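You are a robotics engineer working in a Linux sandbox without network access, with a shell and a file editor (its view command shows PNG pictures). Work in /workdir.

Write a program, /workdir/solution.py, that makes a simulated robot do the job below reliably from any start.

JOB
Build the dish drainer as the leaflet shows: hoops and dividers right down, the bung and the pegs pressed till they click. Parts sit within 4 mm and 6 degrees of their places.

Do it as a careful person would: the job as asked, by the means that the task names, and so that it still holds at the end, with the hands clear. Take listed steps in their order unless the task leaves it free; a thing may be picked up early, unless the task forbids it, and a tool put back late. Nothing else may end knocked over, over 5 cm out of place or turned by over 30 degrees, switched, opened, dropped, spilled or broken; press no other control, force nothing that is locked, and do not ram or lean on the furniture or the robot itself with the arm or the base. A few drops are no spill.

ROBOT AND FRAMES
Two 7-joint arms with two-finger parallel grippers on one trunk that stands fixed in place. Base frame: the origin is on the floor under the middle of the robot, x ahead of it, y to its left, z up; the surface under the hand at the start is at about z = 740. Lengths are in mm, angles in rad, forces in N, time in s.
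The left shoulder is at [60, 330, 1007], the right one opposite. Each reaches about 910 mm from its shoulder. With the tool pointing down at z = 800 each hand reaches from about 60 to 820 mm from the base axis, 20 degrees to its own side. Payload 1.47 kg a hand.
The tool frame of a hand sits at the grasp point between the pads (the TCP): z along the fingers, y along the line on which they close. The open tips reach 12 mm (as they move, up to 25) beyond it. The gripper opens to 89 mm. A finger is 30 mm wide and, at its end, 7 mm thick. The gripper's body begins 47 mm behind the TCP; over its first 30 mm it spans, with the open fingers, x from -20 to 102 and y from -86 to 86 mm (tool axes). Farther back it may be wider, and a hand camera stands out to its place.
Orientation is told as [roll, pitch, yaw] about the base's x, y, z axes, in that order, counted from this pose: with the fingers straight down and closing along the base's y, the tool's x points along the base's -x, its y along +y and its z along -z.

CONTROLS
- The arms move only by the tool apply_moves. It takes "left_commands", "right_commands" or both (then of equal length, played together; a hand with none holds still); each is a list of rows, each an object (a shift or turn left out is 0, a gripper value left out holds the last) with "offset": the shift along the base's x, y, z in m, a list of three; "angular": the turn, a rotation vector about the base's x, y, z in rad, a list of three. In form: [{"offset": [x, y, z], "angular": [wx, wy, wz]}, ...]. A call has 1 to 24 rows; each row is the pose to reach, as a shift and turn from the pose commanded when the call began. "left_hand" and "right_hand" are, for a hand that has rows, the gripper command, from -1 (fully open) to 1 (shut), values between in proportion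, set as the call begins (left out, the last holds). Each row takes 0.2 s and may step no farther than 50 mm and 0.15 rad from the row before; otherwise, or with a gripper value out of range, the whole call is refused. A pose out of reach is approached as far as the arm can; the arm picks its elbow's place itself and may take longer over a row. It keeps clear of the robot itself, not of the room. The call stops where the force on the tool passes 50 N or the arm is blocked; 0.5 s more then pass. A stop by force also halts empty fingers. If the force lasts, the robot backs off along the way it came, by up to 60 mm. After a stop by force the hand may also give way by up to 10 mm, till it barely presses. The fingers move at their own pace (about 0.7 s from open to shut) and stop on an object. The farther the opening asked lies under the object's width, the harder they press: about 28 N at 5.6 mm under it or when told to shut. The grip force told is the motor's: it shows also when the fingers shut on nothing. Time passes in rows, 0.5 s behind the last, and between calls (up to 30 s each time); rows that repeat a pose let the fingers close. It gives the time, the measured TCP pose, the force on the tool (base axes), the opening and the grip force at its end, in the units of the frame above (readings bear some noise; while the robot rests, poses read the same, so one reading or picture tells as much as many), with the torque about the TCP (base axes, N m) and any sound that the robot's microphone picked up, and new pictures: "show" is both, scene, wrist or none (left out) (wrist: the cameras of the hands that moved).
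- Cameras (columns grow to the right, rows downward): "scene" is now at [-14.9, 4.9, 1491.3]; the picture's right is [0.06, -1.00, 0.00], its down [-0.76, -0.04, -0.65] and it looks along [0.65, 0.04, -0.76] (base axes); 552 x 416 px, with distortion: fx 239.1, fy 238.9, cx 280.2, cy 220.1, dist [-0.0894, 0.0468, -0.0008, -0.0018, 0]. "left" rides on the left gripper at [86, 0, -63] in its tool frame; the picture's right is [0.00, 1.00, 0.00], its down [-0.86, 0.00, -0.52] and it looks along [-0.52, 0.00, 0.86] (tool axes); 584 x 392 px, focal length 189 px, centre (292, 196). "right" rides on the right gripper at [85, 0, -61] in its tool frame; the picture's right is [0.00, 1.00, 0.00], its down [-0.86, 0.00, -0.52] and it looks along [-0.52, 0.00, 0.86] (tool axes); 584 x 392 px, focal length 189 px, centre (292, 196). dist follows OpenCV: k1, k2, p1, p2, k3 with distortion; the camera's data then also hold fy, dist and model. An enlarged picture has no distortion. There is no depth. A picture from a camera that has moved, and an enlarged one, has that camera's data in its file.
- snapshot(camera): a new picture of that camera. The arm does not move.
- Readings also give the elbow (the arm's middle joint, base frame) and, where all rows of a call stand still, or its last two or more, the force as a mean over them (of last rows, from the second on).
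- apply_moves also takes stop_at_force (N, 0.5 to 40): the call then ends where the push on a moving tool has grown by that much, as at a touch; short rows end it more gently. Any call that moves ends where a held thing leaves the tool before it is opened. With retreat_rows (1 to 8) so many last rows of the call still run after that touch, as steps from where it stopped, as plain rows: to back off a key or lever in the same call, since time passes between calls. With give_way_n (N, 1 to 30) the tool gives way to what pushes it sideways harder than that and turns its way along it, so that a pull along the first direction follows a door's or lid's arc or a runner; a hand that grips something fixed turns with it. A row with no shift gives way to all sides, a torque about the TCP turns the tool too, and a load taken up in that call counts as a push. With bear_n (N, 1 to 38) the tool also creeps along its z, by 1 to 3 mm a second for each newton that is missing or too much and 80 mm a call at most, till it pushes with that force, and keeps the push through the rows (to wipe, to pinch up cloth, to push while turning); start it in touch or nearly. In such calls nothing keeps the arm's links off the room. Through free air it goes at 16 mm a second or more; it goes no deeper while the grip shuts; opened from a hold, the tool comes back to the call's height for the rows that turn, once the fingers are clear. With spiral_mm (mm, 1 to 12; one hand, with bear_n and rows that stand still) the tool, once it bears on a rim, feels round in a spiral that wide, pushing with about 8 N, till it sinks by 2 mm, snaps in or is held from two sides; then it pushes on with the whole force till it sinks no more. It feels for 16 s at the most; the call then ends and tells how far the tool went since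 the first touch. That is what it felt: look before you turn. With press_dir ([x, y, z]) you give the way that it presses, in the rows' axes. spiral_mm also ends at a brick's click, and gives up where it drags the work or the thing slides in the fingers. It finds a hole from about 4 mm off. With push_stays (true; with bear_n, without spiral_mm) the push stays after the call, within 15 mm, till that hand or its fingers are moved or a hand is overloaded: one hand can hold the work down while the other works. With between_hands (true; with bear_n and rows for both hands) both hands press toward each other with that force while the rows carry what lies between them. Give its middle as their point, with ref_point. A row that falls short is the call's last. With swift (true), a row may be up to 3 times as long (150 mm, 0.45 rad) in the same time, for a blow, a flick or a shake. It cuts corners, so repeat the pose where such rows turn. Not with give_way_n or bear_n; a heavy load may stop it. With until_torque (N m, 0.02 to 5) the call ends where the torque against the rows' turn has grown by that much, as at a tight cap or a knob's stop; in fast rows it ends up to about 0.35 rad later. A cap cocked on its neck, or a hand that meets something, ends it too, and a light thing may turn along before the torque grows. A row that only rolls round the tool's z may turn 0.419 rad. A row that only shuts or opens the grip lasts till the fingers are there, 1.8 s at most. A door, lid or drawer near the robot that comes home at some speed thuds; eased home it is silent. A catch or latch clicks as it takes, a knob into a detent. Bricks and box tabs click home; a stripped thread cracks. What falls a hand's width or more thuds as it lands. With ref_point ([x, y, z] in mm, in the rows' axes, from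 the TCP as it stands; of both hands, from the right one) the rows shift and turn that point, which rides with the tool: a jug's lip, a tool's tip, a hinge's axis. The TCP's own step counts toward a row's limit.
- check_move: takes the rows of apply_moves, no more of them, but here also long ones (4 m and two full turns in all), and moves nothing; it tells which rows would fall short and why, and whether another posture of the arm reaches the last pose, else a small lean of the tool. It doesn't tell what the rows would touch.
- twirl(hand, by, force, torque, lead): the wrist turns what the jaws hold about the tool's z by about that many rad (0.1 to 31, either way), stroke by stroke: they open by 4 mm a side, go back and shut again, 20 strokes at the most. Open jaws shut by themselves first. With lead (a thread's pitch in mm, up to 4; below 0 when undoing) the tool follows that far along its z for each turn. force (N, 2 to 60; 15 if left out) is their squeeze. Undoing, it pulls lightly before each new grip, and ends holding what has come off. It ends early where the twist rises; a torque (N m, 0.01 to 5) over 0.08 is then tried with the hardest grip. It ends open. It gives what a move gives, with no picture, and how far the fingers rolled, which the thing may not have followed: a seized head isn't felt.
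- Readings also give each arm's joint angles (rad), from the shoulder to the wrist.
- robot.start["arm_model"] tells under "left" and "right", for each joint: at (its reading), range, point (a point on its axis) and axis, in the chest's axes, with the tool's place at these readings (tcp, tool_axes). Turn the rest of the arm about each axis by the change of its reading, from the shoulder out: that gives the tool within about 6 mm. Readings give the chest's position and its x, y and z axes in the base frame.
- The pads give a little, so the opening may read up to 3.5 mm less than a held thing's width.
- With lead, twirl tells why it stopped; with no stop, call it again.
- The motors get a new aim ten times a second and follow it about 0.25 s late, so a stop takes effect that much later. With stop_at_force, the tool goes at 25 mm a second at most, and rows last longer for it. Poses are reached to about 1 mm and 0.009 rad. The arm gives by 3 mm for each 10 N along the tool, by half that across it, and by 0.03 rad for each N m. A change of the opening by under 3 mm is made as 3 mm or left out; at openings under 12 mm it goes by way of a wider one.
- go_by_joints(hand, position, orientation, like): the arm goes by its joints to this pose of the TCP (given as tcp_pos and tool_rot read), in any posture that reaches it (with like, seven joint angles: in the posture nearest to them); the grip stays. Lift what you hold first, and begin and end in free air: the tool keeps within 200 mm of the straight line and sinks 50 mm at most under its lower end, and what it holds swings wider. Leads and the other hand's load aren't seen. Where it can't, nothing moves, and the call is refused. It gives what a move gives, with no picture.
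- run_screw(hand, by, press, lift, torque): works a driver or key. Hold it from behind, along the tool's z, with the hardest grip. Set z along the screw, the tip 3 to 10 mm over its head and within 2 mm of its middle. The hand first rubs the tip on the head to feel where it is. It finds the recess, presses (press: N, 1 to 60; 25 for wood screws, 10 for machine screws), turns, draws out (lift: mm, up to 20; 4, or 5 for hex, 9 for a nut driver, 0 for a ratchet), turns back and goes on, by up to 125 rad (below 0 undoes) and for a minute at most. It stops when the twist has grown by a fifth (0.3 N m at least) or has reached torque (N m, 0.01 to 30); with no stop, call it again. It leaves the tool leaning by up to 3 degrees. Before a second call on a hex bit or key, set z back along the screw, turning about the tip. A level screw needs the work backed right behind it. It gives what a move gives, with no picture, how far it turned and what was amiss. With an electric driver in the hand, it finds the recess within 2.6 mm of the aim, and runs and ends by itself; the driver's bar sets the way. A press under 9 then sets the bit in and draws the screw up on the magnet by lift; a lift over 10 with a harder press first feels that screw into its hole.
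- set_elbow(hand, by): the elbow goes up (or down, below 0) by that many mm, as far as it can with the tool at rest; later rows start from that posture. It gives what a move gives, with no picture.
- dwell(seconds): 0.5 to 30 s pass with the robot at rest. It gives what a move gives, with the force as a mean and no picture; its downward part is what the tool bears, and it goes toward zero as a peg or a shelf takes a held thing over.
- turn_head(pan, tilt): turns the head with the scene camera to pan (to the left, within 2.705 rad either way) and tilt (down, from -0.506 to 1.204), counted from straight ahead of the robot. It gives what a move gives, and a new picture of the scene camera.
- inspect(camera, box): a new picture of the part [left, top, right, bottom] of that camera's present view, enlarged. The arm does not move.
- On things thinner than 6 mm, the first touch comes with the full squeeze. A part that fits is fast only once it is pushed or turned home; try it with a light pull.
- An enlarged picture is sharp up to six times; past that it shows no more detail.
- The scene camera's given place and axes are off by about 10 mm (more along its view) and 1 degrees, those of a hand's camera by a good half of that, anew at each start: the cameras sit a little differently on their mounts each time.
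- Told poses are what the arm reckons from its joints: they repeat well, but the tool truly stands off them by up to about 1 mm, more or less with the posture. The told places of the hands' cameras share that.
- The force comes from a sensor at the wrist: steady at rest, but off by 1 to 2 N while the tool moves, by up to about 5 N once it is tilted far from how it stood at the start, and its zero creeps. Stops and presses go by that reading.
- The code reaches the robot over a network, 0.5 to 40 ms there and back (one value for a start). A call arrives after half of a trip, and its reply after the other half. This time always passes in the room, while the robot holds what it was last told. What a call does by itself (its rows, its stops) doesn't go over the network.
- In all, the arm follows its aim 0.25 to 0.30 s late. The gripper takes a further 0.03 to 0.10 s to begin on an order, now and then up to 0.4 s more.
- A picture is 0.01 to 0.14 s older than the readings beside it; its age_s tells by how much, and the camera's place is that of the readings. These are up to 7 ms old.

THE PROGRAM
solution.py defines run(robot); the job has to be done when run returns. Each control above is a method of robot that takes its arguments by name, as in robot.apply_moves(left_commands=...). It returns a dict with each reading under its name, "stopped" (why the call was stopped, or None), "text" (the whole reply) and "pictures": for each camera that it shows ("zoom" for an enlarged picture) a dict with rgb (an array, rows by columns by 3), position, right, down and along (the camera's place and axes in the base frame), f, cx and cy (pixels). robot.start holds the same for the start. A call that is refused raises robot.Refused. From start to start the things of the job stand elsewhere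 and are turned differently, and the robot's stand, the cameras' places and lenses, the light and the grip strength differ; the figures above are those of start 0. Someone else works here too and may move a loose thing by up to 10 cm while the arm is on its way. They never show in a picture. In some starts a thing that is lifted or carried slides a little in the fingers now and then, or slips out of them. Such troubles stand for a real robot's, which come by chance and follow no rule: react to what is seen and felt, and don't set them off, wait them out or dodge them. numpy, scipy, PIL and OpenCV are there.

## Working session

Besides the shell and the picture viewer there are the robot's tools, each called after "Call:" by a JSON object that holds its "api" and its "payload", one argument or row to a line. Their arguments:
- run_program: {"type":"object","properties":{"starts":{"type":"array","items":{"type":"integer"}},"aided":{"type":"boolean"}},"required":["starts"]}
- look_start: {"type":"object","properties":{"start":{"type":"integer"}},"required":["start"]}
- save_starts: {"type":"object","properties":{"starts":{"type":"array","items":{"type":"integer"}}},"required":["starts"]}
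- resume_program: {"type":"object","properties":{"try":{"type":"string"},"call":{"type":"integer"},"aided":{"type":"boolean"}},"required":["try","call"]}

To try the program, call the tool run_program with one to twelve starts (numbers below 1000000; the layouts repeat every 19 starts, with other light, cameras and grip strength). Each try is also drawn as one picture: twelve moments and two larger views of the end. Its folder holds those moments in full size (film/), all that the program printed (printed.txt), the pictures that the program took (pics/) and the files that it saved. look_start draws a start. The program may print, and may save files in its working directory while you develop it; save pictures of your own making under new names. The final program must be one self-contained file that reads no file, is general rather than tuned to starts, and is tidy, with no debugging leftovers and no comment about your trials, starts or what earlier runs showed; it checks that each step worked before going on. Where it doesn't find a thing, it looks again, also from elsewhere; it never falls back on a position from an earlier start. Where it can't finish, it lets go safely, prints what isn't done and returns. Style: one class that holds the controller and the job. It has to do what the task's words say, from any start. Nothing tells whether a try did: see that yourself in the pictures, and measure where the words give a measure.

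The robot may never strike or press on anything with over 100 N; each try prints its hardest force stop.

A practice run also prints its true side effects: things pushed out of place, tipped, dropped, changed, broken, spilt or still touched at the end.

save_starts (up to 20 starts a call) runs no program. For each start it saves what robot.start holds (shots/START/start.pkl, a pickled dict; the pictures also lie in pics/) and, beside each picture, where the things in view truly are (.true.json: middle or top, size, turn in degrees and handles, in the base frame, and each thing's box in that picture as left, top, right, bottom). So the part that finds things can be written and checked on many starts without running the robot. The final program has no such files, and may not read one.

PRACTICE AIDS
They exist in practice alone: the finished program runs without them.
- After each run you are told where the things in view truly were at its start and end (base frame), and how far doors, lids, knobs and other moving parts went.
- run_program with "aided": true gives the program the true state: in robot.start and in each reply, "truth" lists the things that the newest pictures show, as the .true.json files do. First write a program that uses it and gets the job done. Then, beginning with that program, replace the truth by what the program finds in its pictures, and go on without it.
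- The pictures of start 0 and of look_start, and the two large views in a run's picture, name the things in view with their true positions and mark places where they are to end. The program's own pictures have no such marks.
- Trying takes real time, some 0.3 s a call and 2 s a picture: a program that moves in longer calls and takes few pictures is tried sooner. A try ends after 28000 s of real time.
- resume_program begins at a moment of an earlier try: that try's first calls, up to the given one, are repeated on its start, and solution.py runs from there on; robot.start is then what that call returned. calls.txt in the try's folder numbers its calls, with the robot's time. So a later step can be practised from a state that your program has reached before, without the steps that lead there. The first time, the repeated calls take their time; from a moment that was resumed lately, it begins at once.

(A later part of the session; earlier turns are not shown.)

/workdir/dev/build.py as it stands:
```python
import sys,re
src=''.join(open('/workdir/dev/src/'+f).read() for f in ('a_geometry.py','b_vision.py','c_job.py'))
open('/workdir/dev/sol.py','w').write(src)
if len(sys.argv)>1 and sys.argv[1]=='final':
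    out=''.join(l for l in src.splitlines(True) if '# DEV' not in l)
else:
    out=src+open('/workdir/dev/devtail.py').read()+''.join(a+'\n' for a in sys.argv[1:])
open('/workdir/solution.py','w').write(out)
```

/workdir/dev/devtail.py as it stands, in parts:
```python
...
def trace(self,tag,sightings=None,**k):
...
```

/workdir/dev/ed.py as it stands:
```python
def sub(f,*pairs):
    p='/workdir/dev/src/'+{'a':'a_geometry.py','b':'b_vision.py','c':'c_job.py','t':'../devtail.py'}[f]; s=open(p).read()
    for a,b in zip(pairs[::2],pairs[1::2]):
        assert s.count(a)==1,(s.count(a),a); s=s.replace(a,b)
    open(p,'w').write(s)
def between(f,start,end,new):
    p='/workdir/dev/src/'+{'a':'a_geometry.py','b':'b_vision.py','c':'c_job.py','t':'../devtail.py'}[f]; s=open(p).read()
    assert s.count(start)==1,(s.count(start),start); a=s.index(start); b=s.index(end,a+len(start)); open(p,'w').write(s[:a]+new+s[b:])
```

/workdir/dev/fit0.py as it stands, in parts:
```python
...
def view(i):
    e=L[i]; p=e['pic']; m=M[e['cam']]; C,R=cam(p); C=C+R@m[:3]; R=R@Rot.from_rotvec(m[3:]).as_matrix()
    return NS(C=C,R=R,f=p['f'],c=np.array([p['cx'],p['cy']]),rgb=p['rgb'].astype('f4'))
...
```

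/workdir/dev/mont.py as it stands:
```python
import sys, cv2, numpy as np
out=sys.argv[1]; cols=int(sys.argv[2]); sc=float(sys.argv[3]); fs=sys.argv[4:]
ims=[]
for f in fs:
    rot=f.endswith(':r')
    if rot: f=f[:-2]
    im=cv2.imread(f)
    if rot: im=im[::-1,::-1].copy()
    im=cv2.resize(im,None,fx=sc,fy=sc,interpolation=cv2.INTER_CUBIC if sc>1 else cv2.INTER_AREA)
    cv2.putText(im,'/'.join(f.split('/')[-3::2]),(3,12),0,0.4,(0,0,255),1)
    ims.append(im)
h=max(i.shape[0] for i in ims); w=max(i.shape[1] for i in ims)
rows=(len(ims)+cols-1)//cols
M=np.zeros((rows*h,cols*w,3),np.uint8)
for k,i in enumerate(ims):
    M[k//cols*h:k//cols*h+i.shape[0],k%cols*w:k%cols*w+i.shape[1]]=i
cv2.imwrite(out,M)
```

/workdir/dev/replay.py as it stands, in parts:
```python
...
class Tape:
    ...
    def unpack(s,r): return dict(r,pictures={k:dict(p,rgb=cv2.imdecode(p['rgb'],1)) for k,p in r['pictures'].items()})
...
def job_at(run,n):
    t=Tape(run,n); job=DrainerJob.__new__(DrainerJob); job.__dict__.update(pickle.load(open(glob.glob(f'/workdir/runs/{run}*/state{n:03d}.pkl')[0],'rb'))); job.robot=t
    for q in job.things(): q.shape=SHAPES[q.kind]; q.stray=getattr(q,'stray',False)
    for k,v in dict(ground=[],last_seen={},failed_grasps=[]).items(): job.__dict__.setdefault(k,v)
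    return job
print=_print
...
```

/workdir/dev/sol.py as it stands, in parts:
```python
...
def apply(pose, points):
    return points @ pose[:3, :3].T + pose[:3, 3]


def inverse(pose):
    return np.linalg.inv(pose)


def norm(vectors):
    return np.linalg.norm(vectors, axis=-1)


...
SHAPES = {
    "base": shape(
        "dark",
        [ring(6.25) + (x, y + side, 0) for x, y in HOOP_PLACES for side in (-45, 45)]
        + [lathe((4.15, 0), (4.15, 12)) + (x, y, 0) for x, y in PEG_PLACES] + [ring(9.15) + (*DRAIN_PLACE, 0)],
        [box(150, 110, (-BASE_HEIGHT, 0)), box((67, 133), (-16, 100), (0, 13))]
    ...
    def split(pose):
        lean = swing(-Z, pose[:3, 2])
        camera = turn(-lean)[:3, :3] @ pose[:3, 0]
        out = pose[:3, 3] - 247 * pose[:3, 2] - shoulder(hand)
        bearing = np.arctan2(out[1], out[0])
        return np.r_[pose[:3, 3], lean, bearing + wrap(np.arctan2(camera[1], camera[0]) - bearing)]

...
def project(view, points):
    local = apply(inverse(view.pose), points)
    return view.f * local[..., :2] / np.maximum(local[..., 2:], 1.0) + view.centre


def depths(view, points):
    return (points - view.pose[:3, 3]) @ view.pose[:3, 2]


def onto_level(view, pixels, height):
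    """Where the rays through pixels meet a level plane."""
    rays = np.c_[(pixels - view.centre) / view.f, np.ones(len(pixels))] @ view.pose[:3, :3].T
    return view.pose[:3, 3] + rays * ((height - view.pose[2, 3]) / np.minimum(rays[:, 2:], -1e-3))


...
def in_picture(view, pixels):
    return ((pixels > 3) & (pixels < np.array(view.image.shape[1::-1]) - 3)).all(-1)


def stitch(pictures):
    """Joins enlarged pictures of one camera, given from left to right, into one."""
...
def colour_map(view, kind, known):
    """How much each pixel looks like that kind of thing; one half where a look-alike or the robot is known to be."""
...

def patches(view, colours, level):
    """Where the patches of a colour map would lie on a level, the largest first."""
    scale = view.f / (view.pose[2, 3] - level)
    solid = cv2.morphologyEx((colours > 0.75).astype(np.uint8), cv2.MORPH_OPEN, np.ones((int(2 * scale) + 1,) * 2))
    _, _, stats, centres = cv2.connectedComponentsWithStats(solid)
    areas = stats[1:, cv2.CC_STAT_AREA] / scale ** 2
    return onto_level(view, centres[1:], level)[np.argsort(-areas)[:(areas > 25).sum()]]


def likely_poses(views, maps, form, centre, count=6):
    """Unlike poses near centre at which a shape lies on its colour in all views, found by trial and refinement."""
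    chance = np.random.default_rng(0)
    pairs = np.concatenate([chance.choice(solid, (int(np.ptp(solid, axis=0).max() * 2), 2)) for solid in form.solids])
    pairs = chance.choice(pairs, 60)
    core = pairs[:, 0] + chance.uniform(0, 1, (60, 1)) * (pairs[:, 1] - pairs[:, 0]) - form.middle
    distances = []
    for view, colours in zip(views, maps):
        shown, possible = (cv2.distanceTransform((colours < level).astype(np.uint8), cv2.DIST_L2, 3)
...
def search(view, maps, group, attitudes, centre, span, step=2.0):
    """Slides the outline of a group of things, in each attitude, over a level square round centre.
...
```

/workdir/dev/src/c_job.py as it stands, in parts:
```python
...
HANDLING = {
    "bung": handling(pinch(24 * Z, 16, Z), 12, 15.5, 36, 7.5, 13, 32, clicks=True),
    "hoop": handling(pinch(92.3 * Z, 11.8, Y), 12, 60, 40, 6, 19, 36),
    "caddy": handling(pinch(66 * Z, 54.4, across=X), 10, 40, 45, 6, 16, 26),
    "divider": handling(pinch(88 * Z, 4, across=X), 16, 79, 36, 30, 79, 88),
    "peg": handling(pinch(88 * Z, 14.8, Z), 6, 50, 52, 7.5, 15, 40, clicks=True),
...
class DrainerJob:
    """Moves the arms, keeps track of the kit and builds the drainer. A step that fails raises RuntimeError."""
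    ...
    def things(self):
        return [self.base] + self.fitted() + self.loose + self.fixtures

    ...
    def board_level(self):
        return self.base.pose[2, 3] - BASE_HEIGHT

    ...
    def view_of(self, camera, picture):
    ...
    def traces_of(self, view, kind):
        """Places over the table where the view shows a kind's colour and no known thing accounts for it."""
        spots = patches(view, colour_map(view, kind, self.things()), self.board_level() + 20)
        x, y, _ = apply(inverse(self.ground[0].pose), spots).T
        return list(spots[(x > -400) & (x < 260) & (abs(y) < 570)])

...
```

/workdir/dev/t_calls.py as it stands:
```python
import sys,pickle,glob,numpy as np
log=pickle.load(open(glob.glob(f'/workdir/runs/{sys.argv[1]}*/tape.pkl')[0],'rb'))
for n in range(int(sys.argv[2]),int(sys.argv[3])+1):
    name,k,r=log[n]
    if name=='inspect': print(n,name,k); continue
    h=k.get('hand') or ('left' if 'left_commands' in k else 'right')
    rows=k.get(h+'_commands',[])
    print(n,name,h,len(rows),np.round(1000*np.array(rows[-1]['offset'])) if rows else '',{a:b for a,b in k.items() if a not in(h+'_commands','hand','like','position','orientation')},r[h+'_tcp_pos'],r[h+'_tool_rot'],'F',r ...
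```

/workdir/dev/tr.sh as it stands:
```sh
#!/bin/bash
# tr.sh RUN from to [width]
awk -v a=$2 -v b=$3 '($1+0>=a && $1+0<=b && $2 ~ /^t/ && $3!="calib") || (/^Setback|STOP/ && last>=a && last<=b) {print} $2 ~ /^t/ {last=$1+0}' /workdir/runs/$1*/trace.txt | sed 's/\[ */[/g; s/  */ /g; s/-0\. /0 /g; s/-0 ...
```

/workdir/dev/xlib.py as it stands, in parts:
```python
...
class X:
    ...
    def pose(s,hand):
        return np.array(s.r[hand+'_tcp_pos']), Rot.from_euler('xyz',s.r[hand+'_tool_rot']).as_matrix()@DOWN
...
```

View /workdir/runs/023_start49/film.png

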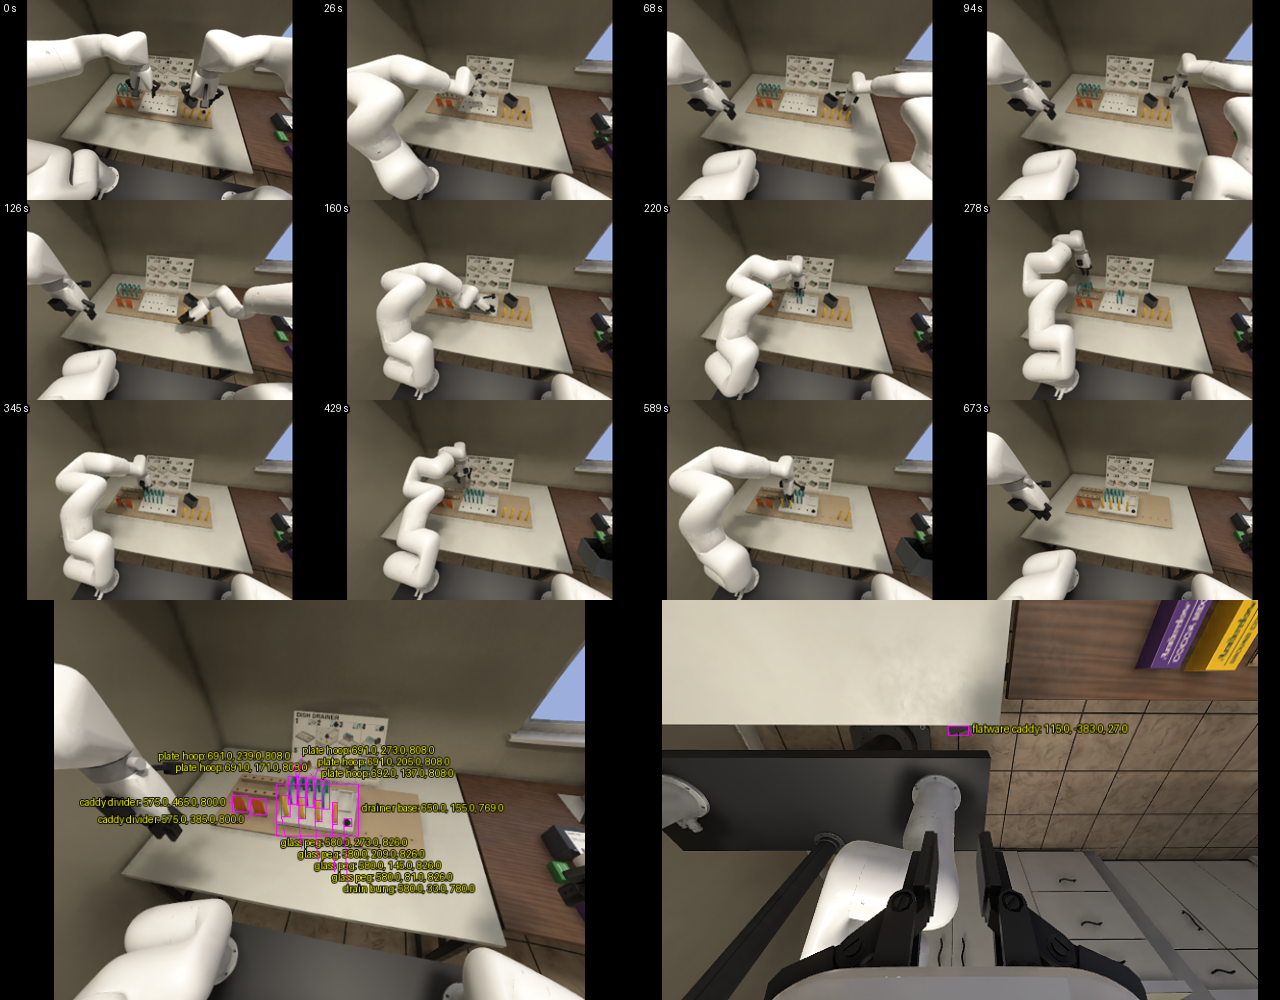

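```bash
cd /workdir/dev && python3 t_calls.py 023_start49 262 266 | cut -c1-170;  python3 t_calls.py 023_start49 326 328 | cut -c1-170; bash tr.sh 023_start48 276 470 190 | grep -v "press\|line\|survey\|can get" | head -40
```

```text
262 apply_moves right 2 [-2. 28.  1.] {'right_hand': -0.33547227946314906} [689.3, 49.5, 888.8] [0.002, 0.262, -3.112] F [0.2, -0.2, 0.0] gap 59.2  
263 apply_moves right 3 [0. 0. 0.] {'right_hand': 1.0} [689.4, 49.1, 889.0] [0.003, 0.262, -3.112] F [-0.1, -1.0, 0.2] gap 8.8  
264 apply_moves right 7 [  0.   0. 101.] {} [689.2, 49.2, 989.7] [0.002, 0.26, -3.112] F [0.2, -0.3, -0.7] gap 8.8  
265 go_by_joints right 0  {} [219.7, -385.3, 1109.8] [0.004, 0.002, -3.136] F [-0.2, -0.4, -0.8] gap 8.8  
266 inspect {'camera': 'scene', 'box': [117, 159, 287, 287]}
326 apply_moves left 3 [0. 0. 0.] {'left_hand': 1.0} [573.1, 153.4, 913.9] [-0.002, 0.0, 1.906] F [-0.2, 0.1, 0.2] gap 0.0  
327 apply_moves left 6 [ 0.  0. 76.] {} [573.1, 153.6, 989.9] [-0.002, 0.0, 1.908] F [-0.2, 0.0, 0.1] gap 0.0  
328 go_by_joints left 0  {} [221.2, 385.0, 1110.1] [0.004, 0.002, 3.138] F [0.0, 0.3, 0.5] gap 0.0  
282 t418 locate
296 t443 stray r:cad 143/148 r:cad 69/78 r:cad 118/132 s:cad 210/217 at [698.7 -131.8 791.2] d [-127.9 18.8 19.9] up [0. 0. 100.] foot 751.0 TRUE [699. -132. 792.] tilt 0
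296 t443 plan caddy right tilt 0 cost 8 q4 1.20 q7 0.1
301 t451 look r:cad 28/232 s:cad 24/228 at [700.7 -131.4 791.3] d [2.1 0.5 0.1] up [1. -1. 100.] foot 750.5 TRUE [655. -158. 792.] tilt 0
Setback: the caddy is not where it was.
306 t456 locate
320 t480 stray r:cad 0/0 r:cad 0/0 r:cad 0/0 s:cad 0/0 at [828.2 -11.4 905.5] d [30.9 179.1 134.2] up [5. 87. -49.] foot 837.0 TRUE [655. -158. 792.] tilt 0
334 t508 stray l:cad 0/0 l:cad 0/0 l:cad 0/0 s:cad 49/75 at [871.4 415.4 894.2] d [83.1 145.6 123. ] up [80. -11. -59.] foot 826.9 TRUE [655. -158. 792.] tilt 0
334 t508 plan caddy left tilt 28 cost 43 q4 1.01 q7 -0.4 <lambda> pinch [0. 0. 10.] w 54.4 overlap 12.0
339 t520 look l:cad 65/189 s:cad 52/169 at [875.1 415.7 893.1] d [3.7 0.3 -1.1] up [80. -1. -59.] foot 827.1 TRUE [655. -158. 792.] tilt 0
Setback: the caddy is not where it was.
344 t524 locate
358 t551 stray l:cad 0/0 l:cad 0/0 l:cad 0/0 s:cad 36/198 at [908.3 715.4 822.4] d [94.9 153.5 51.2] up [72. 67. 17.] foot 761.7 TRUE [655. -158. 792.] tilt 0
371 t580 stray l:cad 0/0 l:cad 0/0 l:cad 0/0 s:cad 24/55 at [891.6 507.2 884.3] d [93.2 208.5 113. ] up [-66. 39. 64.] foot 814.1 TRUE [655. -158. 792.] tilt 0
384 t608 stray r:cad 60/60 r:cad 40/53 r:cad 88/93 s:cad 196/205 at [654.6 -157.9 791.1] d [-141.9 17.4 19.9] up [0 0. 100.] foot 750.9 TRUE [655. -158. 792.] tilt 0
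384 t608 plan caddy right tilt 0 cost 7 q4 1.54 q7 0.0
389 t616 look r:cad 225/231 s:cad 223/231 at [654.6 -158.1 789.4] d [-0.1 -0.2 -1.7] up [0 0. 100.] foot 749.2 TRUE [655. -158. 792.] tilt 0
392 t621 grip p [654.4 -158. 826.8] F [0.2 -0.3 1.8] gap 54.8 g 27.8 
397 t626 aim r:cad 151/172 r:bas 0/0 s:cad 104/116 s:bas 128/128 [0.2 -0.1 0. ][0. 0. 0] [0.1 0. -0.3] miss [0.3 0 -1.8] [0. -0.2 0. ]
399 t632 grope h 4.6 p [630.5 4.7 853.6] F [0.4 -0.8 -0.4] gap 54.8 g 27.8 
400 t633 down h -0.5 p [631. 5.3 848.5] F [0.4 -0.7 2.3] gap 54.8 g 27.5 
402 t637 down h 0.1 p [630.4 5.1 849.1] F [2.6 -0.2 0.1] gap 54.8 g 27.4 
406 t640 check r:cad 183/201 r:bas 6/6 s:cad 137/175 s:bas 128/128 miss [0.2 -0.6 -0.8] [0. 0.1 -0.7]
406 t640 plan divider left tilt 0 cost 28 q4 2.27 q7 -1.6
413 t653 look l:div 63/66 s:div 66/66 at [512.5 334.3 799.4] d [0.2 -0.4 0. ] up [0 0 100.]
416 t657 grip p [512.1 335. 854.8] F [-0.1 0.7 0.8] gap 4.1 g 25.7 
421 t664 aim l:div 59/63 l:bas 85/86 l:cad 193/200 s:div 94/96 s:bas 128/128 s:cad 118/150 [-0.4 -0.1 0. ][-0.1 0.1 0 ] [-0.5 0. -0.6] [0.5 -1.6 0 ][0. 0. -0.7] miss [-0.7 0.1 0.1] [0.1 0.1 
423 t670 down h -0.1 p [648.6 5.2 880.6] F [-1. 1.1 3.7] gap 4.1 g 25.7 
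425 t674 down h -0.1 p [648.3 5.7 880.6] F [-0.5 0.6 1.4] gap 4.1 g 25.7 
429 t677 check l:div 52/55 l:bas 0/0 s:div 36/36 s:bas 128/128 miss [-0.4 1. -0.2] [0.2 -0.1 0.2]
429 t677 plan divider left tilt 0 cost 21 q4 2.24 q7 -1.8
433 t684 look l:div 54/60 s:div 71/71 at [511.9 414.4 799.4] d [-0.1 0 0 ] up [0. 0. 100.]
436 t687 grip p [512.5 414.6 855.1] F [-0.5 0.5 0.7] gap 4.1 g 25.5 
Setback: the divider slipped out of the fingers.
446 t698 locate
460 t724 stray l:div 113/126 l:div 129/130 l:div 126/134 s:div 144/146 at [486.5 347.7 761.3] d [-6. -2.8 -9.7] up [-3. -100. -1.] foot 750.8 TRUE [487. 347. 763.] tilt 91
```

```bash
cd /workdir/dev && bash tr.sh 023_start51 920 1490 190 | grep -v "press\|line\|survey\|can get\|locate" | head -70
```

```text
943 t1685 stray l:cad 12/114 l:cad 3/54 l:cad 1/32 s:cad 8/59 at [771. 163.5 785. ] d [-30.3 61.8 12.9] up [23. 86. -45.] foot 740.7 TRUE [239. -409. 1049.] tilt 1
957 t1712 stray r:cad 0/0 r:cad 0/0 r:cad 0/0 s:cad 0/0 at [889.3 -24. 858. ] d [137.5 217.6 85.9] up [76. -46. -46.] foot 788.0 TRUE [239. -409. 1049.] tilt 1
970 t1740 stray r:cad 12/27 r:cad 0/0 r:cad 0/0 s:cad 0/0 at [826.4 -65.3 785.9] d [73.9 -29.1 13.7] up [5. -21. -98.] foot 734.4 TRUE [239. -409. 1049.] tilt 1
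983 t1766 stray r:cad 0/0 r:cad 7/7 r:cad 0/0 s:cad 0/0 at [849.2 -129.5 800.4] d [74.4 31.3 28.2] up [99. 9. -5.] foot 746.1 TRUE [239. -409. 1049.] tilt 1
996 t1792 stray l:cad 1/19 l:cad 1/30 l:cad 6/26 s:cad 5/24 at [648.5 151.3 801.2] d [133.8 -14.4 29.1] up [-5. 99. -15.] foot 741.0 TRUE [239. -409. 1049.] tilt 1
1009 t1818 stray r:cad 0/0 r:cad 49/68 r:cad 82/87 s:cad 112/115 at [235.8 -293.1 778.9] d [-107.4 -48.6 6.8] up [0. 0. -100.] foot 738.7 TRUE [239. -409. 1049.] tilt 1
1009 t1818 plan caddy left tilt 0 cost 33 q4 1.37 q7 1.0 <lambda> pinch [0. 0. 10.] w 54.4 overlap 12.0
1014 t1827 look l:cad 164/198 s:cad 0/0 at [236.5 -295. 779.1] d [0.7 -1.8 0.2] up [0. -2. -100.] foot 738.1 TRUE [239. -409. 1049.] tilt 1
Setback: the fingers can't take the caddy this way.
1034 t1857 stray r:cad 0/0 r:cad 0/0 r:cad 0/0 s:cad 0/0 at [-36.9 -144.2 864. ] d [-220.8 98. 91.8] up [-78. -21. -59.] foot 793.6 TRUE [239. -409. 1049.] tilt 1
1047 t1882 stray r:cad 0/0 r:cad 0/0 r:cad 0/0 s:cad 20/38 at [799.5 -93.6 929.8] d [48.5 150.9 157.7] up [7. 100. -3.] foot 873.8 TRUE [239. -409. 1049.] tilt 1
1061 t1911 stray l:cad 62/110 l:cad 4/80 l:cad 36/79 s:cad 1/28 at [797. 156.7 768.7] d [-4.5 58.2 -3.4] up [100. -1. -3.] foot 735.2 TRUE [239. -409. 1049.] tilt 1
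1074 t1936 stray r:cad 0/0 r:cad 0/0 r:cad 27/40 s:cad 46/63 at [138.3 -249.6 856.9] d [-152.7 59.5 84.7] up [-88. 28. -38.] foot 793.2 TRUE [239. -409. 1049.] tilt 1
1074 t1936 plan caddy left tilt 1 cost 20 q4 1.66 q7 1.1 <lambda> pinch [0. -42. 30.] w 54.4 overlap 12.0
1079 t1945 look l:cad 29/224 s:cad 2/125 at [137.1 -249.4 856.9] d [-1.1 0.2 0.1] up [-88. 30. -38.] foot 793.1 TRUE [239. -409. 1049.] tilt 1
Setback: the caddy is not where it was.
1096 t1970 stray r:cad 0/0 r:cad 2/37 r:cad 36/84 s:cad 33/79 at [126.2 -225.2 763.1] d [-120.6 76.2 -9. ] up [98. -1. -18.] foot 719.4 TRUE [239. -409. 1049.] tilt 1
1109 t1997 stray r:cad 0/0 r:cad 0/0 r:cad 0/0 s:cad 0/0 at [873. -113.5 854.7] d [120.9 130. 82.6] up [-70. -67. -24.] foot 788.1 TRUE [239. -409. 1049.] tilt 1
1123 t2026 stray l:cad 6/117 l:cad 3/37 l:cad 11/25 s:cad 19/60 at [811.5 163.7 787.5] d [10.6 62. 15.4] up [33. 1. -94.] foot 737.5 TRUE [239. -409. 1049.] tilt 1
1136 t2050 stray r:cad 0/0 r:cad 50/69 r:cad 81/87 s:cad 112/115 at [235.7 -293.3 778.2] d [-107.1 -47.2 6.1] up [0. 0 -100.] foot 738.0 TRUE [239. -409. 1049.] tilt 1
1136 t2050 plan caddy left tilt 0 cost 34 q4 1.37 q7 -2.2 <lambda> pinch [0. 0. 10.] w 54.4 overlap 12.0
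1142 t2063 look l:cad 180/195 s:cad 216/237 at [236.9 -294.8 779.2] d [1.3 -1.4 1. ] up [0. 0. -100.] foot 739.1 TRUE [239. -409. 1049.] tilt 1
Setback: the fingers can't take the caddy this way.
1162 t2092 stray r:cad 0/0 r:cad 0/0 r:cad 0/0 s:cad 0/0 at [-11. -134.9 866.7] d [-194.8 106.6 94.6] up [79. 51. 34.] foot 797.9 TRUE [239. -409. 1049.] tilt 1
1175 t2119 stray r:cad 0/0 r:cad 0/0 r:cad 0/0 s:cad 4/12 at [856.7 -89.3 879.6] d [104. 167.6 107.5] up [33. -94. -5.] foot 819.1 TRUE [239. -409. 1049.] tilt 1
1189 t2148 stray l:cad 12/124 l:cad 0/44 l:cad 6/61 s:cad 2/11 at [767. 150.2 771. ] d [-33.7 47.6 -1.1] up [-21. 98. 5.] foot 730.1 TRUE [239. -409. 1049.] tilt 1
1202 t2172 stray r:cad 0/0 r:cad 0/0 r:cad 0/0 s:cad 50/94 at [122.4 -212. 927.3] d [-168.2 97.2 155.2] up [10. 26. 96.] foot 880.9 TRUE [239. -409. 1049.] tilt 1
1215 t2198 stray r:cad 0/0 r:cad 50/68 r:cad 82/88 s:cad 112/115 at [235.7 -293.3 778. ] d [-106.5 -49.1 5.9] up [0. 0 -100.] foot 737.7 TRUE [239. -409. 1049.] tilt 1
1215 t2198 plan caddy right tilt 28 cost 38 q4 2.83 q7 0.2 <lambda> pinch [0. 0. 10.] w 54.4 overlap 12.0
1220 t2206 look r:cad 114/114 s:cad 191/196 at [236.5 -294.6 779.1] d [0.8 -1.3 1.1] up [0. 0 -100.] foot 739.0 TRUE [239. -409. 1049.] tilt 1
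1223 t2210 grip p [240.9 -295.9 817.1] F [-0.2 -0.5 -1. ] gap 55.1 g 27.4 
1232 t2225 aim l:cad 130/171 s:cad 155/205 [1. -0.1 -0.3] miss [-0.2 0.5 -1.3] [-0.6 0. -0.3]
1235 t2231 grip p [317.2 48.1 900.2] F [2.6 -0.7 3.3] gap 54.9 g 27.7 
1244 t2246 aim l:cad 135/170 l:bas 0/0 s:cad 104/142 s:bas 147/147 [0.1 0.3 0. ][0 0. 0] [0.3 -0.2 -0.1] miss [0.4 0.1 0. ] [0. -0.2 0. ]
1246 t2251 grope h 4.9 p [607.3 -42.5 855.4] F [0.8 -0.1 1.6] gap 54.9 g 27.3 
1247 t2252 down h -0.5 p [607.9 -43. 850. ] F [0.9 0.4 2. ] gap 54.9 g 27.7 
1249 t2256 down h -0.6 p [606.5 -42. 849.9] F [1.4 -0.1 1.6] gap 54.9 g 27.6 
1253 t2258 check l:cad 175/199 l:bas 6/6 s:cad 98/131 s:bas 147/147 miss [-0.6 -0.3 -0.9] [0.2 0.4 -0.1]
1253 t2258 plan divider left tilt 0 cost 31 q4 2.28 q7 -1.5
1257 t2265 look l:div 62/66 s:div 66/66 at [506.4 296.6 799.8] d [-0.5 -3.2 0 ] up [0. 0. 100.]
1260 t2268 grip p [507. 297.4 855.9] F [1.1 0. 1.5] gap 3.9 g 26.3 
Setback: the divider slipped out of the fingers.
1284 t2304 stray l:div 135/139 l:div 137/140 l:div 137/139 s:div 118/120 at [549.8 314.8 753.4] d [-7.1 3.4 -18.7] up [-6. 100. -1.] foot 751.1 TRUE [549. 315. 754.] tilt 90
1284 t2304 plan divider left tilt 28 cost 87 q4 1.97 q7 2.3 <lambda> pinch [0. 0. 20.] w 47 overlap 2.0
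1289 t2312 look l:div 137/140 s:div 86/89 at [549.8 314.7 752.8] d [0. -0.1 -0.6] up [-7. 100. 0.] foot 750.5 TRUE [549. 315. 754.] tilt 90
Setback: the fingers can't take the divider this way.
1312 t2346 stray l:div 135/140 l:div 136/140 l:div 137/139 s:div 121/123 at [549.8 314.8 753.9] d [-7.3 3.5 -18.1] up [-6. 100. -1.] foot 751.4 TRUE [549. 315. 754.] tilt 90
1312 t2346 plan divider left tilt 14 cost 76 q4 2.07 q7 -1.1 <lambda> pinch [0. 0. 20.] w 47 overlap 2.0
1317 t2353 look l:div 110/116 s:div 90/94 at [549.6 315.1 753.7] d [-0.2 0.3 -0.2] up [-6. 100. -1.] foot 751.4 TRUE [549. 315. 754.] tilt 90
Setback: the fingers can't take the divider this way.
1340 t2386 stray l:div 137/140 l:div 136/139 l:div 138/139 s:div 123/125 at [549.9 315. 753.9] d [-7.3 3.8 -18.1] up [-6. 100. -1.] foot 751.4 TRUE [549. 315. 754.] tilt 90
1340 t2386 plan divider left tilt 14 cost 77 q4 2.07 q7 2.1 <lambda> pinch [0. 0. 20.] w 47 overlap 2.0
1345 t2394 look l:div 135/138 s:div 87/90 at [549.1 314.6 753.1] d [-0.8 -0.4 -0.9] up [-6. 100. 0.] foot 750.9 TRUE [549. 315. 754.] tilt 90
Setback: the fingers can't take the divider this way.
1368 t2430 stray l:div 137/139 l:div 137/140 l:div 138/139 s:div 121/123 at [550. 315. 753.7] d [-7.2 3.8 -18.4] up [-6. 100. -1.] foot 751.4 TRUE [549. 315. 754.] tilt 90
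1368 t2430 plan divider left tilt 38 cost 107 q4 1.91 q7 2.4 <lambda> pinch [0. 0. 38.] w 47 overlap 2.0
1373 t2438 look l:div 139/143 s:div 73/77 at [549.3 314.6 752.9] d [-0.8 -0.3 -0.8] up [-6. 100. 0.] foot 750.7 TRUE [549. 315. 754.] tilt 90
Setback: the fingers can't take the divider this way.
1396 t2472 stray l:div 136/140 l:div 137/140 l:div 138/139 s:div 122/124 at [549.8 314.9 754.1] d [-7.5 3.6 -17.9] up [-6. 100. 0] foot 751.9 TRUE [549. 315. 754.] tilt 90
1396 t2472 plan divider left tilt 38 cost 141 q4 1.87 q7 2.4 <lambda> pinch [0. 0. 20.] w 47 overlap 2.0
1401 t2481 look l:div 137/140 s:div 81/81 at [549.8 314.6 753.2] d [0 -0.3 -0.9] up [-6. 100. 0] foot 751.1 TRUE [549. 315. 754.] tilt 90
Setback: the fingers can't take the divider this way.
1424 t2515 stray l:div 135/139 l:div 137/140 l:div 137/139 s:div 121/124 at [549.9 314.8 754.1] d [-7.2 3.3 -17.9] up [-6. 100. 0] foot 751.9 TRUE [549. 315. 754.] tilt 90
1424 t2515 plan divider left tilt 14 cost 126 q4 2.08 q7 -1.1 <lambda> pinch [0. 0. 20.] w 47 overlap 2.0
1429 t2524 look l:div 110/116 s:div 90/95 at [549.8 314.7 753.8] d [-0.2 -0.1 -0.3] up [-6. 100. -1.] foot 751.4 TRUE [549. 315. 754.] tilt 90
Setback: the fingers can't take the divider this way.
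1438 t2533 plan divider left tilt 0 cost 31 q4 2.27 q7 -1.7
1443 t2538 look l:div 61/61 s:div 69/69 at [508.6 379.5 799.8] d [-0.2 -0.1 0 ] up [0 0. 100.]
1446 t2542 grip p [508.4 379.2 856.2] F [1.4 0. 1.5] gap 3.9 g 25.8 
1451 t2549 aim l:div 57/59 l:bas 118/118 l:cad 183/201 s:div 94/96 s:bas 145/147 s:cad 113/135 [-0.1 0.7 -0.1][0 0.1 0. ] [0.2 -0.6 -0.3] [0.2 -2. 0 ][0. 0. -0.2] miss [0.2 0. -0.6] [0.1 -0.
```

```bash
cd /workdir/dev && cat > t_traceset.py <<'EOF'
# collects the hand views and overviews of locate for dark parts, with the truth
exec(open('/workdir/dev/replay.py').read().split("if __name__")[0])
import re
cases=[]
for d in sorted(glob.glob('/workdir/runs/02[2-9]*_*')):
    run=os.path.basename(d)
    if not os.path.exists(d+'/tape.pkl'): continue
    st=None; seen=set()
    for l in open(d+'/trace.txt'):
        w=l.split()
        if len(w)>2 and w[2]=='locate': st=int(w[0]); j=None
        if len(w)>3 and w[2]=='stray' and 'TRUE' in l and w[3][2:] in('bun','cad'):
            n=int(w[0]); kind=[k for k in HANDLING if k.startswith(w[3][2:])][0]
            true=np.array(re.search(r'TRUE \[([^\]]*)\]',l).group(1).split(),float)
            if true[2]>900 or (run=='023_start51' and kind=='bung' and n>200): continue
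            ms=[]
            if j is None: j=job_at(run,st); ms=[-st]
            t=j.robot; ms+=[[m for m in range(n,0,-1) if t.log[m][0]=='inspect'][4]]
            for m in ms:
                q=abs(m)
                while t.log[q][0]=='inspect': q-=1
                j.reading=t.unpack(t.log[q][2])
                if m<0:
                    if t.log[st][0]!='inspect' or t.log[st-2][0]!='inspect': continue
                    v=j.view_of('scene',stitch([t.unpack(t.log[k][2])['pictures']['zoom'] for k in range(st-2,st+1)]))
                else: v=j.view_of(t.log[m][1]['camera'],t.unpack(t.log[m][2])['pictures']['zoom'])
                v.image=v.image.astype('f2')
                cases.append(Item(run=run,n=abs(m),kind=kind,view=v,things=j.things(),true=true,ground=j.ground))
pickle.dump(cases,open('/tmp/traceset.pkl','wb')); print(len(cases))
EOF
cat > t_trace.py <<'EOF'
exec(open('/workdir/dev/replay.py').read().split("if __name__")[0])
cases=pickle.load(open('/tmp/traceset.pkl','rb'))
for k,c in enumerate(cases):
    v=c.view; v.image=v.image.astype('f4')
    for q in c.things: q.shape=SHAPES[q.kind]
    j=DrainerJob.__new__(DrainerJob); j.things=lambda:c.things; j.board_level=lambda:752.; j.ground=c.ground
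    T=j.traces_of(v,c.kind); vis=bool(in_picture(v,project(v,c.true))) and depths(v,c.true)>0
    print(k,c.run[-2:],c.n,c.kind,v.camera,'IN ' if vis else '-  ',[int(norm((s-c.true)[:2])) for s in T][:8])
    im=(np.clip(v.image/1.15,0,1)*255).astype('u1')[...,::-1].copy(); m=cv2.cvtColor((colour_map(v,c.kind,c.things)*255).astype('u1'),cv2.COLOR_GRAY2BGR)
    for s in T: cv2.circle(m,tuple(project(v,s).astype(int).tolist()),8,(0,0,255),2)
    cv2.imwrite(f'/tmp/v/t{k}.jpg',np.hstack([im,m]))
EOF
python3 t_traceset.py && python3 t_trace.py
```

```text
54
0 47 41 bung scene IN  [6]
1 47 45 bung right IN  [36, 82, 186, 103, 284]
2 47 73 bung scene IN  [6, 673]
3 47 77 bung right IN  [33, 82, 126, 186, 283, 111, 106]
4 47 271 caddy scene IN  [21, 360]
5 47 275 caddy right IN  [17, 160, 138, 96, 134, 81, 97, 92]
6 48 49 bung scene IN  [7]
7 48 53 bung right IN  [1, 143, 95, 191, 185, 89, 107, 95]
8 48 97 bung scene -   []
9 48 101 bung right IN  [524, 480, 353, 199, 242, 234, 525]
10 48 115 bung left IN  [683, 503, 525, 324, 369, 595, 399, 471]
11 48 136 bung scene -   []
12 48 139 bung right IN  [523, 480, 354, 240, 158, 237]
13 48 153 bung left IN  [681, 491, 526, 411, 319, 595, 494, 532]
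14 48 166 bung left IN  [38, 138, 90, 5]
15 48 411 caddy scene IN  [16, 371]
16 48 415 caddy right IN  [132, 11, 139, 193, 152, 128, 48, 30]
17 49 49 bung scene IN  [6]
18 49 53 bung right IN  [5, 105]
19 50 49 bung scene IN  [13]
20 50 53 bung right IN  [123, 19, 164, 223, 113, 188, 191, 265]
21 50 76 bung scene IN  [13, 321]
22 50 80 bung right IN  [123, 10, 172, 156, 46, 223, 114, 188]
23 50 103 bung scene IN  [13, 321]
24 50 107 bung right IN  [123, 18, 172, 19, 154, 115, 222, 191]
25 50 332 caddy scene IN  [5]
26 50 336 caddy right IN  [12, 200, 132, 336, 332]
27 50 364 caddy scene -   [48]
28 50 367 caddy right IN  [11, 159, 165, 139, 41, 250, 172, 166]
29 48 49 bung scene IN  [7]
30 48 53 bung right IN  [78, 1, 97, 80, 115, 193, 108, 118]
31 48 282 caddy scene IN  [15, 371]
32 48 286 caddy right IN  [128, 10, 138, 192, 295, 136, 97, 81]
33 48 306 caddy scene IN  [21, 399]
34 48 310 caddy right IN  [145, 19, 190, 151, 159, 82, 155, 57]
35 48 324 caddy left -   [447, 451, 473, 543, 570, 395, 471, 479]
36 48 344 caddy scene IN  [21, 399]
37 48 348 caddy left -   [736, 749, 539, 504, 655, 756, 705, 368]
38 48 361 caddy left -   [477, 312, 450, 396, 594, 470, 478, 486]
39 48 374 caddy right IN  [142, 22, 190, 159, 66, 156, 155, 260]
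40 49 49 bung scene IN  [4]
41 49 53 bung right IN  [7, 83, 139, 149, 122, 105]
42 51 41 bung scene IN  [5]
43 51 45 bung right IN  [142, 4, 146, 178, 215, 262]
44 51 58 bung right IN  [182, 187, 220, 5, 92, 309, 150, 276]
45 51 71 bung right IN  [158, 5, 167, 117, 125]
46 51 84 bung right IN  [241, 5, 411, 173]
47 51 97 bung right -   [186]
48 51 110 bung left -   [416, 371, 477, 420, 183, 206, 152, 135]
49 51 123 bung left -   [522, 425, 473, 375, 457, 464]
50 51 136 bung left -   [631, 727, 791, 561, 511, 606, 660, 604]
51 51 149 bung left -   [732, 816, 692, 826, 821]
52 51 162 bung left -   [730, 454, 676, 626, 631, 675, 497, 672]
53 51 175 bung left -   [736, 635, 672]
```

```bash
cd /workdir/dev && python3 mont.py /tmp/v/m.jpg 2 0.6 /tmp/v/t16.jpg /tmp/v/t20.jpg /tmp/v/t34.jpg /tmp/v/t43.jpg /tmp/v/t37.jpg /tmp/v/t14.jpg && echo ok
```

```text
ok
```

View /tmp/v/m.jpg

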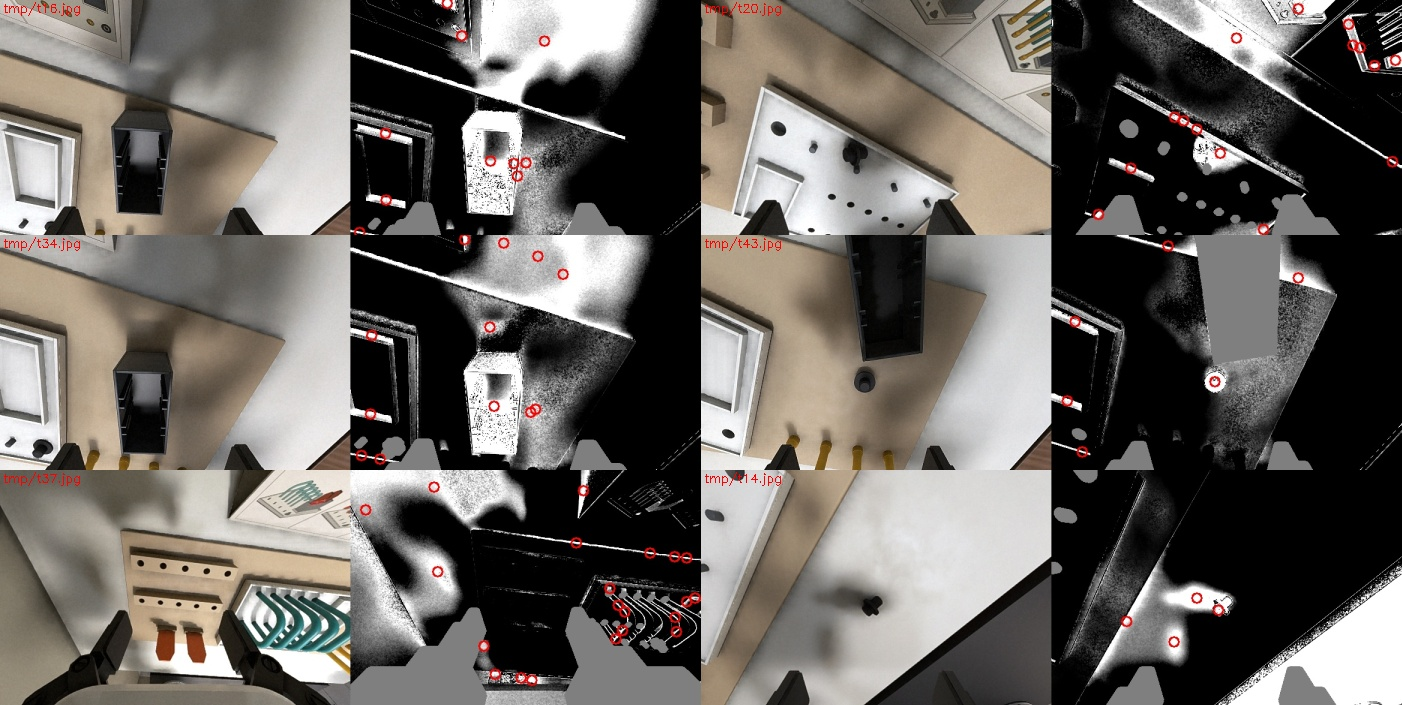

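```bash
cd /workdir/dev && python3 - <<'EOF'
from ed import *
between('b','def patches(','def likely_poses(','''def patches(view, colours, level, least):
    """Where the patches of a colour map would lie on a level, those with the most edge first.

    Patches narrower than least (mm), or with the soft edges of a shadow, are left out.
    """
    scale = view.f / (view.pose[2, 3] - level)
    solid = cv2.medianBlur((colours > 0.7).astype(np.uint8), 3)
    solid = cv2.morphologyEx(solid, cv2.MORPH_OPEN, np.ones((int(least * scale) + 1,) * 2))
    count, labels, _, centres = cv2.connectedComponentsWithStats(solid)
    shades = np.log(cv2.blur(view.image, (2, 2)) + 0.08)
    sharp = cv2.morphologyEx(shades, cv2.MORPH_GRADIENT, np.ones((5, 5))).max(-1) > 0.45
    rim = solid > cv2.erode(solid, np.ones((3, 3)))
    whole, edge = (np.bincount(labels[mask], minlength=count) / scale for mask in (rim, rim & sharp))
    merit = edge * (edge > 0.25 * whole)
    return onto_level(view, centres[np.argsort(-merit)[:(merit > 25).sum()]], level)


''')
sub('c','''        spots = patches(view, colour_map(view, kind, self.things()), self.board_level() + 20)
''','''        least = 8 if SHAPES[kind].colour == "dark" else 2
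        spots = patches(view, colour_map(view, kind, self.things()), self.board_level() + 20, least)
''')
EOF
python3 build.py; python3 t_trace.py | awk '{printf "%s | ", $0; if (NR%2==0) print ""}'
```

```text
0 47 41 bung scene IN  [6] | 1 47 45 bung right IN  [] | 
2 47 73 bung scene IN  [6] | 3 47 77 bung right IN  [] | 
4 47 271 caddy scene IN  [22] | 5 47 275 caddy right IN  [17] | 
6 48 49 bung scene IN  [8] | 7 48 53 bung right IN  [2] | 
8 48 97 bung scene -   [] | 9 48 101 bung right IN  [522, 483] | 
10 48 115 bung left IN  [] | 11 48 136 bung scene -   [] | 
12 48 139 bung right IN  [523] | 13 48 153 bung left IN  [618] | 
14 48 166 bung left IN  [] | 15 48 411 caddy scene IN  [16] | 
16 48 415 caddy right IN  [10, 153] | 17 49 49 bung scene IN  [6] | 
18 49 53 bung right IN  [4] | 19 50 49 bung scene IN  [13] | 
20 50 53 bung right IN  [189, 223, 171, 14, 23] | 21 50 76 bung scene IN  [14] | 
22 50 80 bung right IN  [170, 17, 189, 223, 158, 13] | 23 50 103 bung scene IN  [14] | 
24 50 107 bung right IN  [18, 188, 222, 171] | 25 50 332 caddy scene IN  [5] | 
26 50 336 caddy right IN  [13] | 27 50 364 caddy scene -   [47] | 
28 50 367 caddy right IN  [11, 160] | 29 48 49 bung scene IN  [7] | 
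30 48 53 bung right IN  [1] | 31 48 282 caddy scene IN  [15] | 
32 48 286 caddy right IN  [12] | 33 48 306 caddy scene IN  [20] | 
34 48 310 caddy right IN  [18] | 35 48 324 caddy left -   [450] | 
36 48 344 caddy scene IN  [20] | 37 48 348 caddy left -   [656, 542] | 
38 48 361 caddy left -   [449] | 39 48 374 caddy right IN  [22] | 
40 49 49 bung scene IN  [4] | 41 49 53 bung right IN  [7] | 
42 51 41 bung scene IN  [5] | 43 51 45 bung right IN  [4] | 
44 51 58 bung right IN  [] | 45 51 71 bung right IN  [11, 4] | 
46 51 84 bung right IN  [4, 411] | 47 51 97 bung right -   [] | 
48 51 110 bung left -   [418, 405, 294] | 49 51 123 bung left -   [523] | 
50 51 136 bung left -   [730, 790, 511] | 51 51 149 bung left -   [] | 
52 51 162 bung left -   [] | 53 51 175 bung left -   [] | 
```

```bash
cd /workdir/dev && python3 - <<'EOF'
from ed import *
between('b','def patches(','def likely_poses(','''def patches(view, colours, level, least):
    """Where the patches of a colour map would lie on a level, the largest first.

    Patches narrower than least (mm) are left out, and so is what lies far from any sharp edge, as shadows do.
    """
    scale = view.f / (view.pose[2, 3] - level)

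    def square(side):
        return np.ones((int(side * scale) + 1,) * 2)

    shades = np.log(cv2.blur(view.image, (2, 2)) + 0.08)
    sharp = cv2.morphologyEx(shades, cv2.MORPH_GRADIENT, np.ones((5, 5))).max(-1) > 0.45
    solid = cv2.medianBlur((colours > 0.7).astype(np.uint8), 3) & cv2.dilate(sharp.astype(np.uint8), square(18))
    _, _, stats, centres = cv2.connectedComponentsWithStats(cv2.morphologyEx(solid, cv2.MORPH_OPEN, square(least)))
    areas = stats[1:, cv2.CC_STAT_AREA] / scale ** 2
    return onto_level(view, centres[1:], level)[np.argsort(-areas)[:(areas > 25 * least).sum()]]


''')
sub('c','''        least = 8 if SHAPES[kind].colour == "dark" else 2
''','''        least = 11 if SHAPES[kind].colour == "dark" else 2
''','''(x > -400) & (x < 260) & (abs(y) < 570)''','''(x > -400) & (x < np.where(abs(y) < 240, 175, 260)) & (abs(y) < 570)''')
EOF
python3 build.py; python3 t_trace.py | awk '{printf "%s | ", $0; if (NR%2==0) print ""}'
```

```text
0 47 41 bung scene IN  [] | 1 47 45 bung right IN  [4] | 
2 47 73 bung scene IN  [] | 3 47 77 bung right IN  [4] | 
4 47 271 caddy scene IN  [37] | 5 47 275 caddy right IN  [16] | 
6 48 49 bung scene IN  [] | 7 48 53 bung right IN  [] | 
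8 48 97 bung scene -   [] | 9 48 101 bung right IN  [276] | 
10 48 115 bung left IN  [] | 11 48 136 bung scene -   [] | 
12 48 139 bung right IN  [272] | 13 48 153 bung left IN  [] | 
14 48 166 bung left IN  [] | 15 48 411 caddy scene IN  [32] | 
16 48 415 caddy right IN  [12, 92] | 17 49 49 bung scene IN  [] | 
18 49 53 bung right IN  [5] | 19 50 49 bung scene IN  [10] | 
20 50 53 bung right IN  [20, 111] | 21 50 76 bung scene IN  [] | 
22 50 80 bung right IN  [15] | 23 50 103 bung scene IN  [] | 
24 50 107 bung right IN  [15] | 25 50 332 caddy scene IN  [27] | 
26 50 336 caddy right IN  [37] | 27 50 364 caddy scene -   [58] | 
28 50 367 caddy right IN  [6, 162, 55] | 29 48 49 bung scene IN  [] | 
30 48 53 bung right IN  [] | 31 48 282 caddy scene IN  [32] | 
32 48 286 caddy right IN  [9, 94] | 33 48 306 caddy scene IN  [36] | 
34 48 310 caddy right IN  [53, 25] | 35 48 324 caddy left -   [] | 
36 48 344 caddy scene IN  [36] | 37 48 348 caddy left -   [] | 
38 48 361 caddy left -   [] | 39 48 374 caddy right IN  [22] | 
40 49 49 bung scene IN  [] | 41 49 53 bung right IN  [7] | 
42 51 41 bung scene IN  [] | 43 51 45 bung right IN  [] | 
44 51 58 bung right IN  [] | 45 51 71 bung right IN  [] | 
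46 51 84 bung right IN  [479, 4, 412] | 47 51 97 bung right -   [] | 
48 51 110 bung left -   [405] | 49 51 123 bung left -   [452] | 
50 51 136 bung left -   [730] | 51 51 149 bung left -   [] | 
52 51 162 bung left -   [] | 53 51 175 bung left -   [] | 
```

```bash
cd /workdir/dev && cat > t_trace2.py <<'EOF'
exec(open('/workdir/dev/replay.py').read().split("if __name__")[0])
cases=pickle.load(open('/tmp/traceset.pkl','rb'))
for c in cases:
    v=c.view; v.image=v.image.astype('f4')
    for q in c.things: q.shape=SHAPES[q.kind]
    c.map=colour_map(v,c.kind,c.things); c.vis=bool(in_picture(v,project(v,c.true))) and depths(v,c.true)>0 and norm((c.true-v.pose[:3,3])[:2])<(900 if v.camera=='scene' else 250)
def P(view,colours,level,least,area,thr,near,sh):
    scale = view.f / (view.pose[2, 3] - level)
    square=lambda side: np.ones((int(side * scale) + 1,) * 2)
    shades = np.log(cv2.blur(view.image, (2, 2)) + 0.08)
    sharp = cv2.morphologyEx(shades, cv2.MORPH_GRADIENT, np.ones((5, 5))).max(-1) > sh
    solid = cv2.medianBlur((colours > thr).astype(np.uint8), 5) & cv2.dilate(sharp.astype(np.uint8), square(near))
    _, _, stats, centres = cv2.connectedComponentsWithStats(cv2.morphologyEx(solid, cv2.MORPH_OPEN, square(least)))
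    areas = stats[1:, cv2.CC_STAT_AREA] / scale ** 2
    return onto_level(view, centres[1:], level)[np.argsort(-areas)[:(areas > area).sum()]]
for par in product((6,8),(100,160),(0.55,0.7),(18,26),(0.35,0.45)):
    first=anyy=false=n=0; miss=[]
    for k,c in enumerate(cases):
        s=P(c.view,c.map,772,*par); x,y,_=apply(inverse(c.ground[0].pose),s).T; s=s[(x>-400)&(x<np.where(abs(y)<240,175,260))&(abs(y)<570)]
        d=norm((s-c.true)[:,:2]); false+=(d>60).sum()
        if c.vis: n+=1; first+=bool(len(d) and d[0]<60); anyy+=(d<60).any(); miss+=[k]*int(not (d<60).any())
    print(par,n,first,anyy,false,miss)
EOF
python3 t_trace2.py
```

```text
(6, 100, 0.55, 18, 0.35) 37 14 37 132 []
(6, 100, 0.55, 18, 0.45) 37 19 37 137 []
(6, 100, 0.55, 26, 0.35) 37 16 37 128 []
(6, 100, 0.55, 26, 0.45) 37 18 37 129 []
(6, 100, 0.7, 18, 0.35) 37 18 37 97 []
(6, 100, 0.7, 18, 0.45) 37 24 37 105 []
(6, 100, 0.7, 26, 0.35) 37 19 37 101 []
(6, 100, 0.7, 26, 0.45) 37 21 37 97 []
(6, 160, 0.55, 18, 0.35) 37 14 37 109 []
(6, 160, 0.55, 18, 0.45) 37 19 37 117 []
(6, 160, 0.55, 26, 0.35) 37 16 37 111 []
(6, 160, 0.55, 26, 0.45) 37 18 37 106 []
(6, 160, 0.7, 18, 0.35) 37 18 37 72 []
(6, 160, 0.7, 18, 0.45) 37 24 37 77 []
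(6, 160, 0.7, 26, 0.35) 37 19 37 71 []
(6, 160, 0.7, 26, 0.45) 37 21 37 69 []
(8, 100, 0.55, 18, 0.35) 37 15 37 99 []
(8, 100, 0.55, 18, 0.45) 37 20 37 99 []
(8, 100, 0.55, 26, 0.35) 37 16 37 93 []
(8, 100, 0.55, 26, 0.45) 37 18 37 90 []
(8, 100, 0.7, 18, 0.35) 37 21 37 63 []
(8, 100, 0.7, 18, 0.45) 37 25 37 61 []
(8, 100, 0.7, 26, 0.35) 37 21 37 62 []
(8, 100, 0.7, 26, 0.45) 37 22 37 58 []
(8, 160, 0.55, 18, 0.35) 37 15 37 91 []
(8, 160, 0.55, 18, 0.45) 37 20 37 90 []
(8, 160, 0.55, 26, 0.35) 37 16 37 84 []
(8, 160, 0.55, 26, 0.45) 37 18 37 83 []
(8, 160, 0.7, 18, 0.35) 37 21 37 58 []
(8, 160, 0.7, 18, 0.45) 37 25 37 51 []
(8, 160, 0.7, 26, 0.35) 37 21 37 54 []
(8, 160, 0.7, 26, 0.45) 37 22 37 52 []
```

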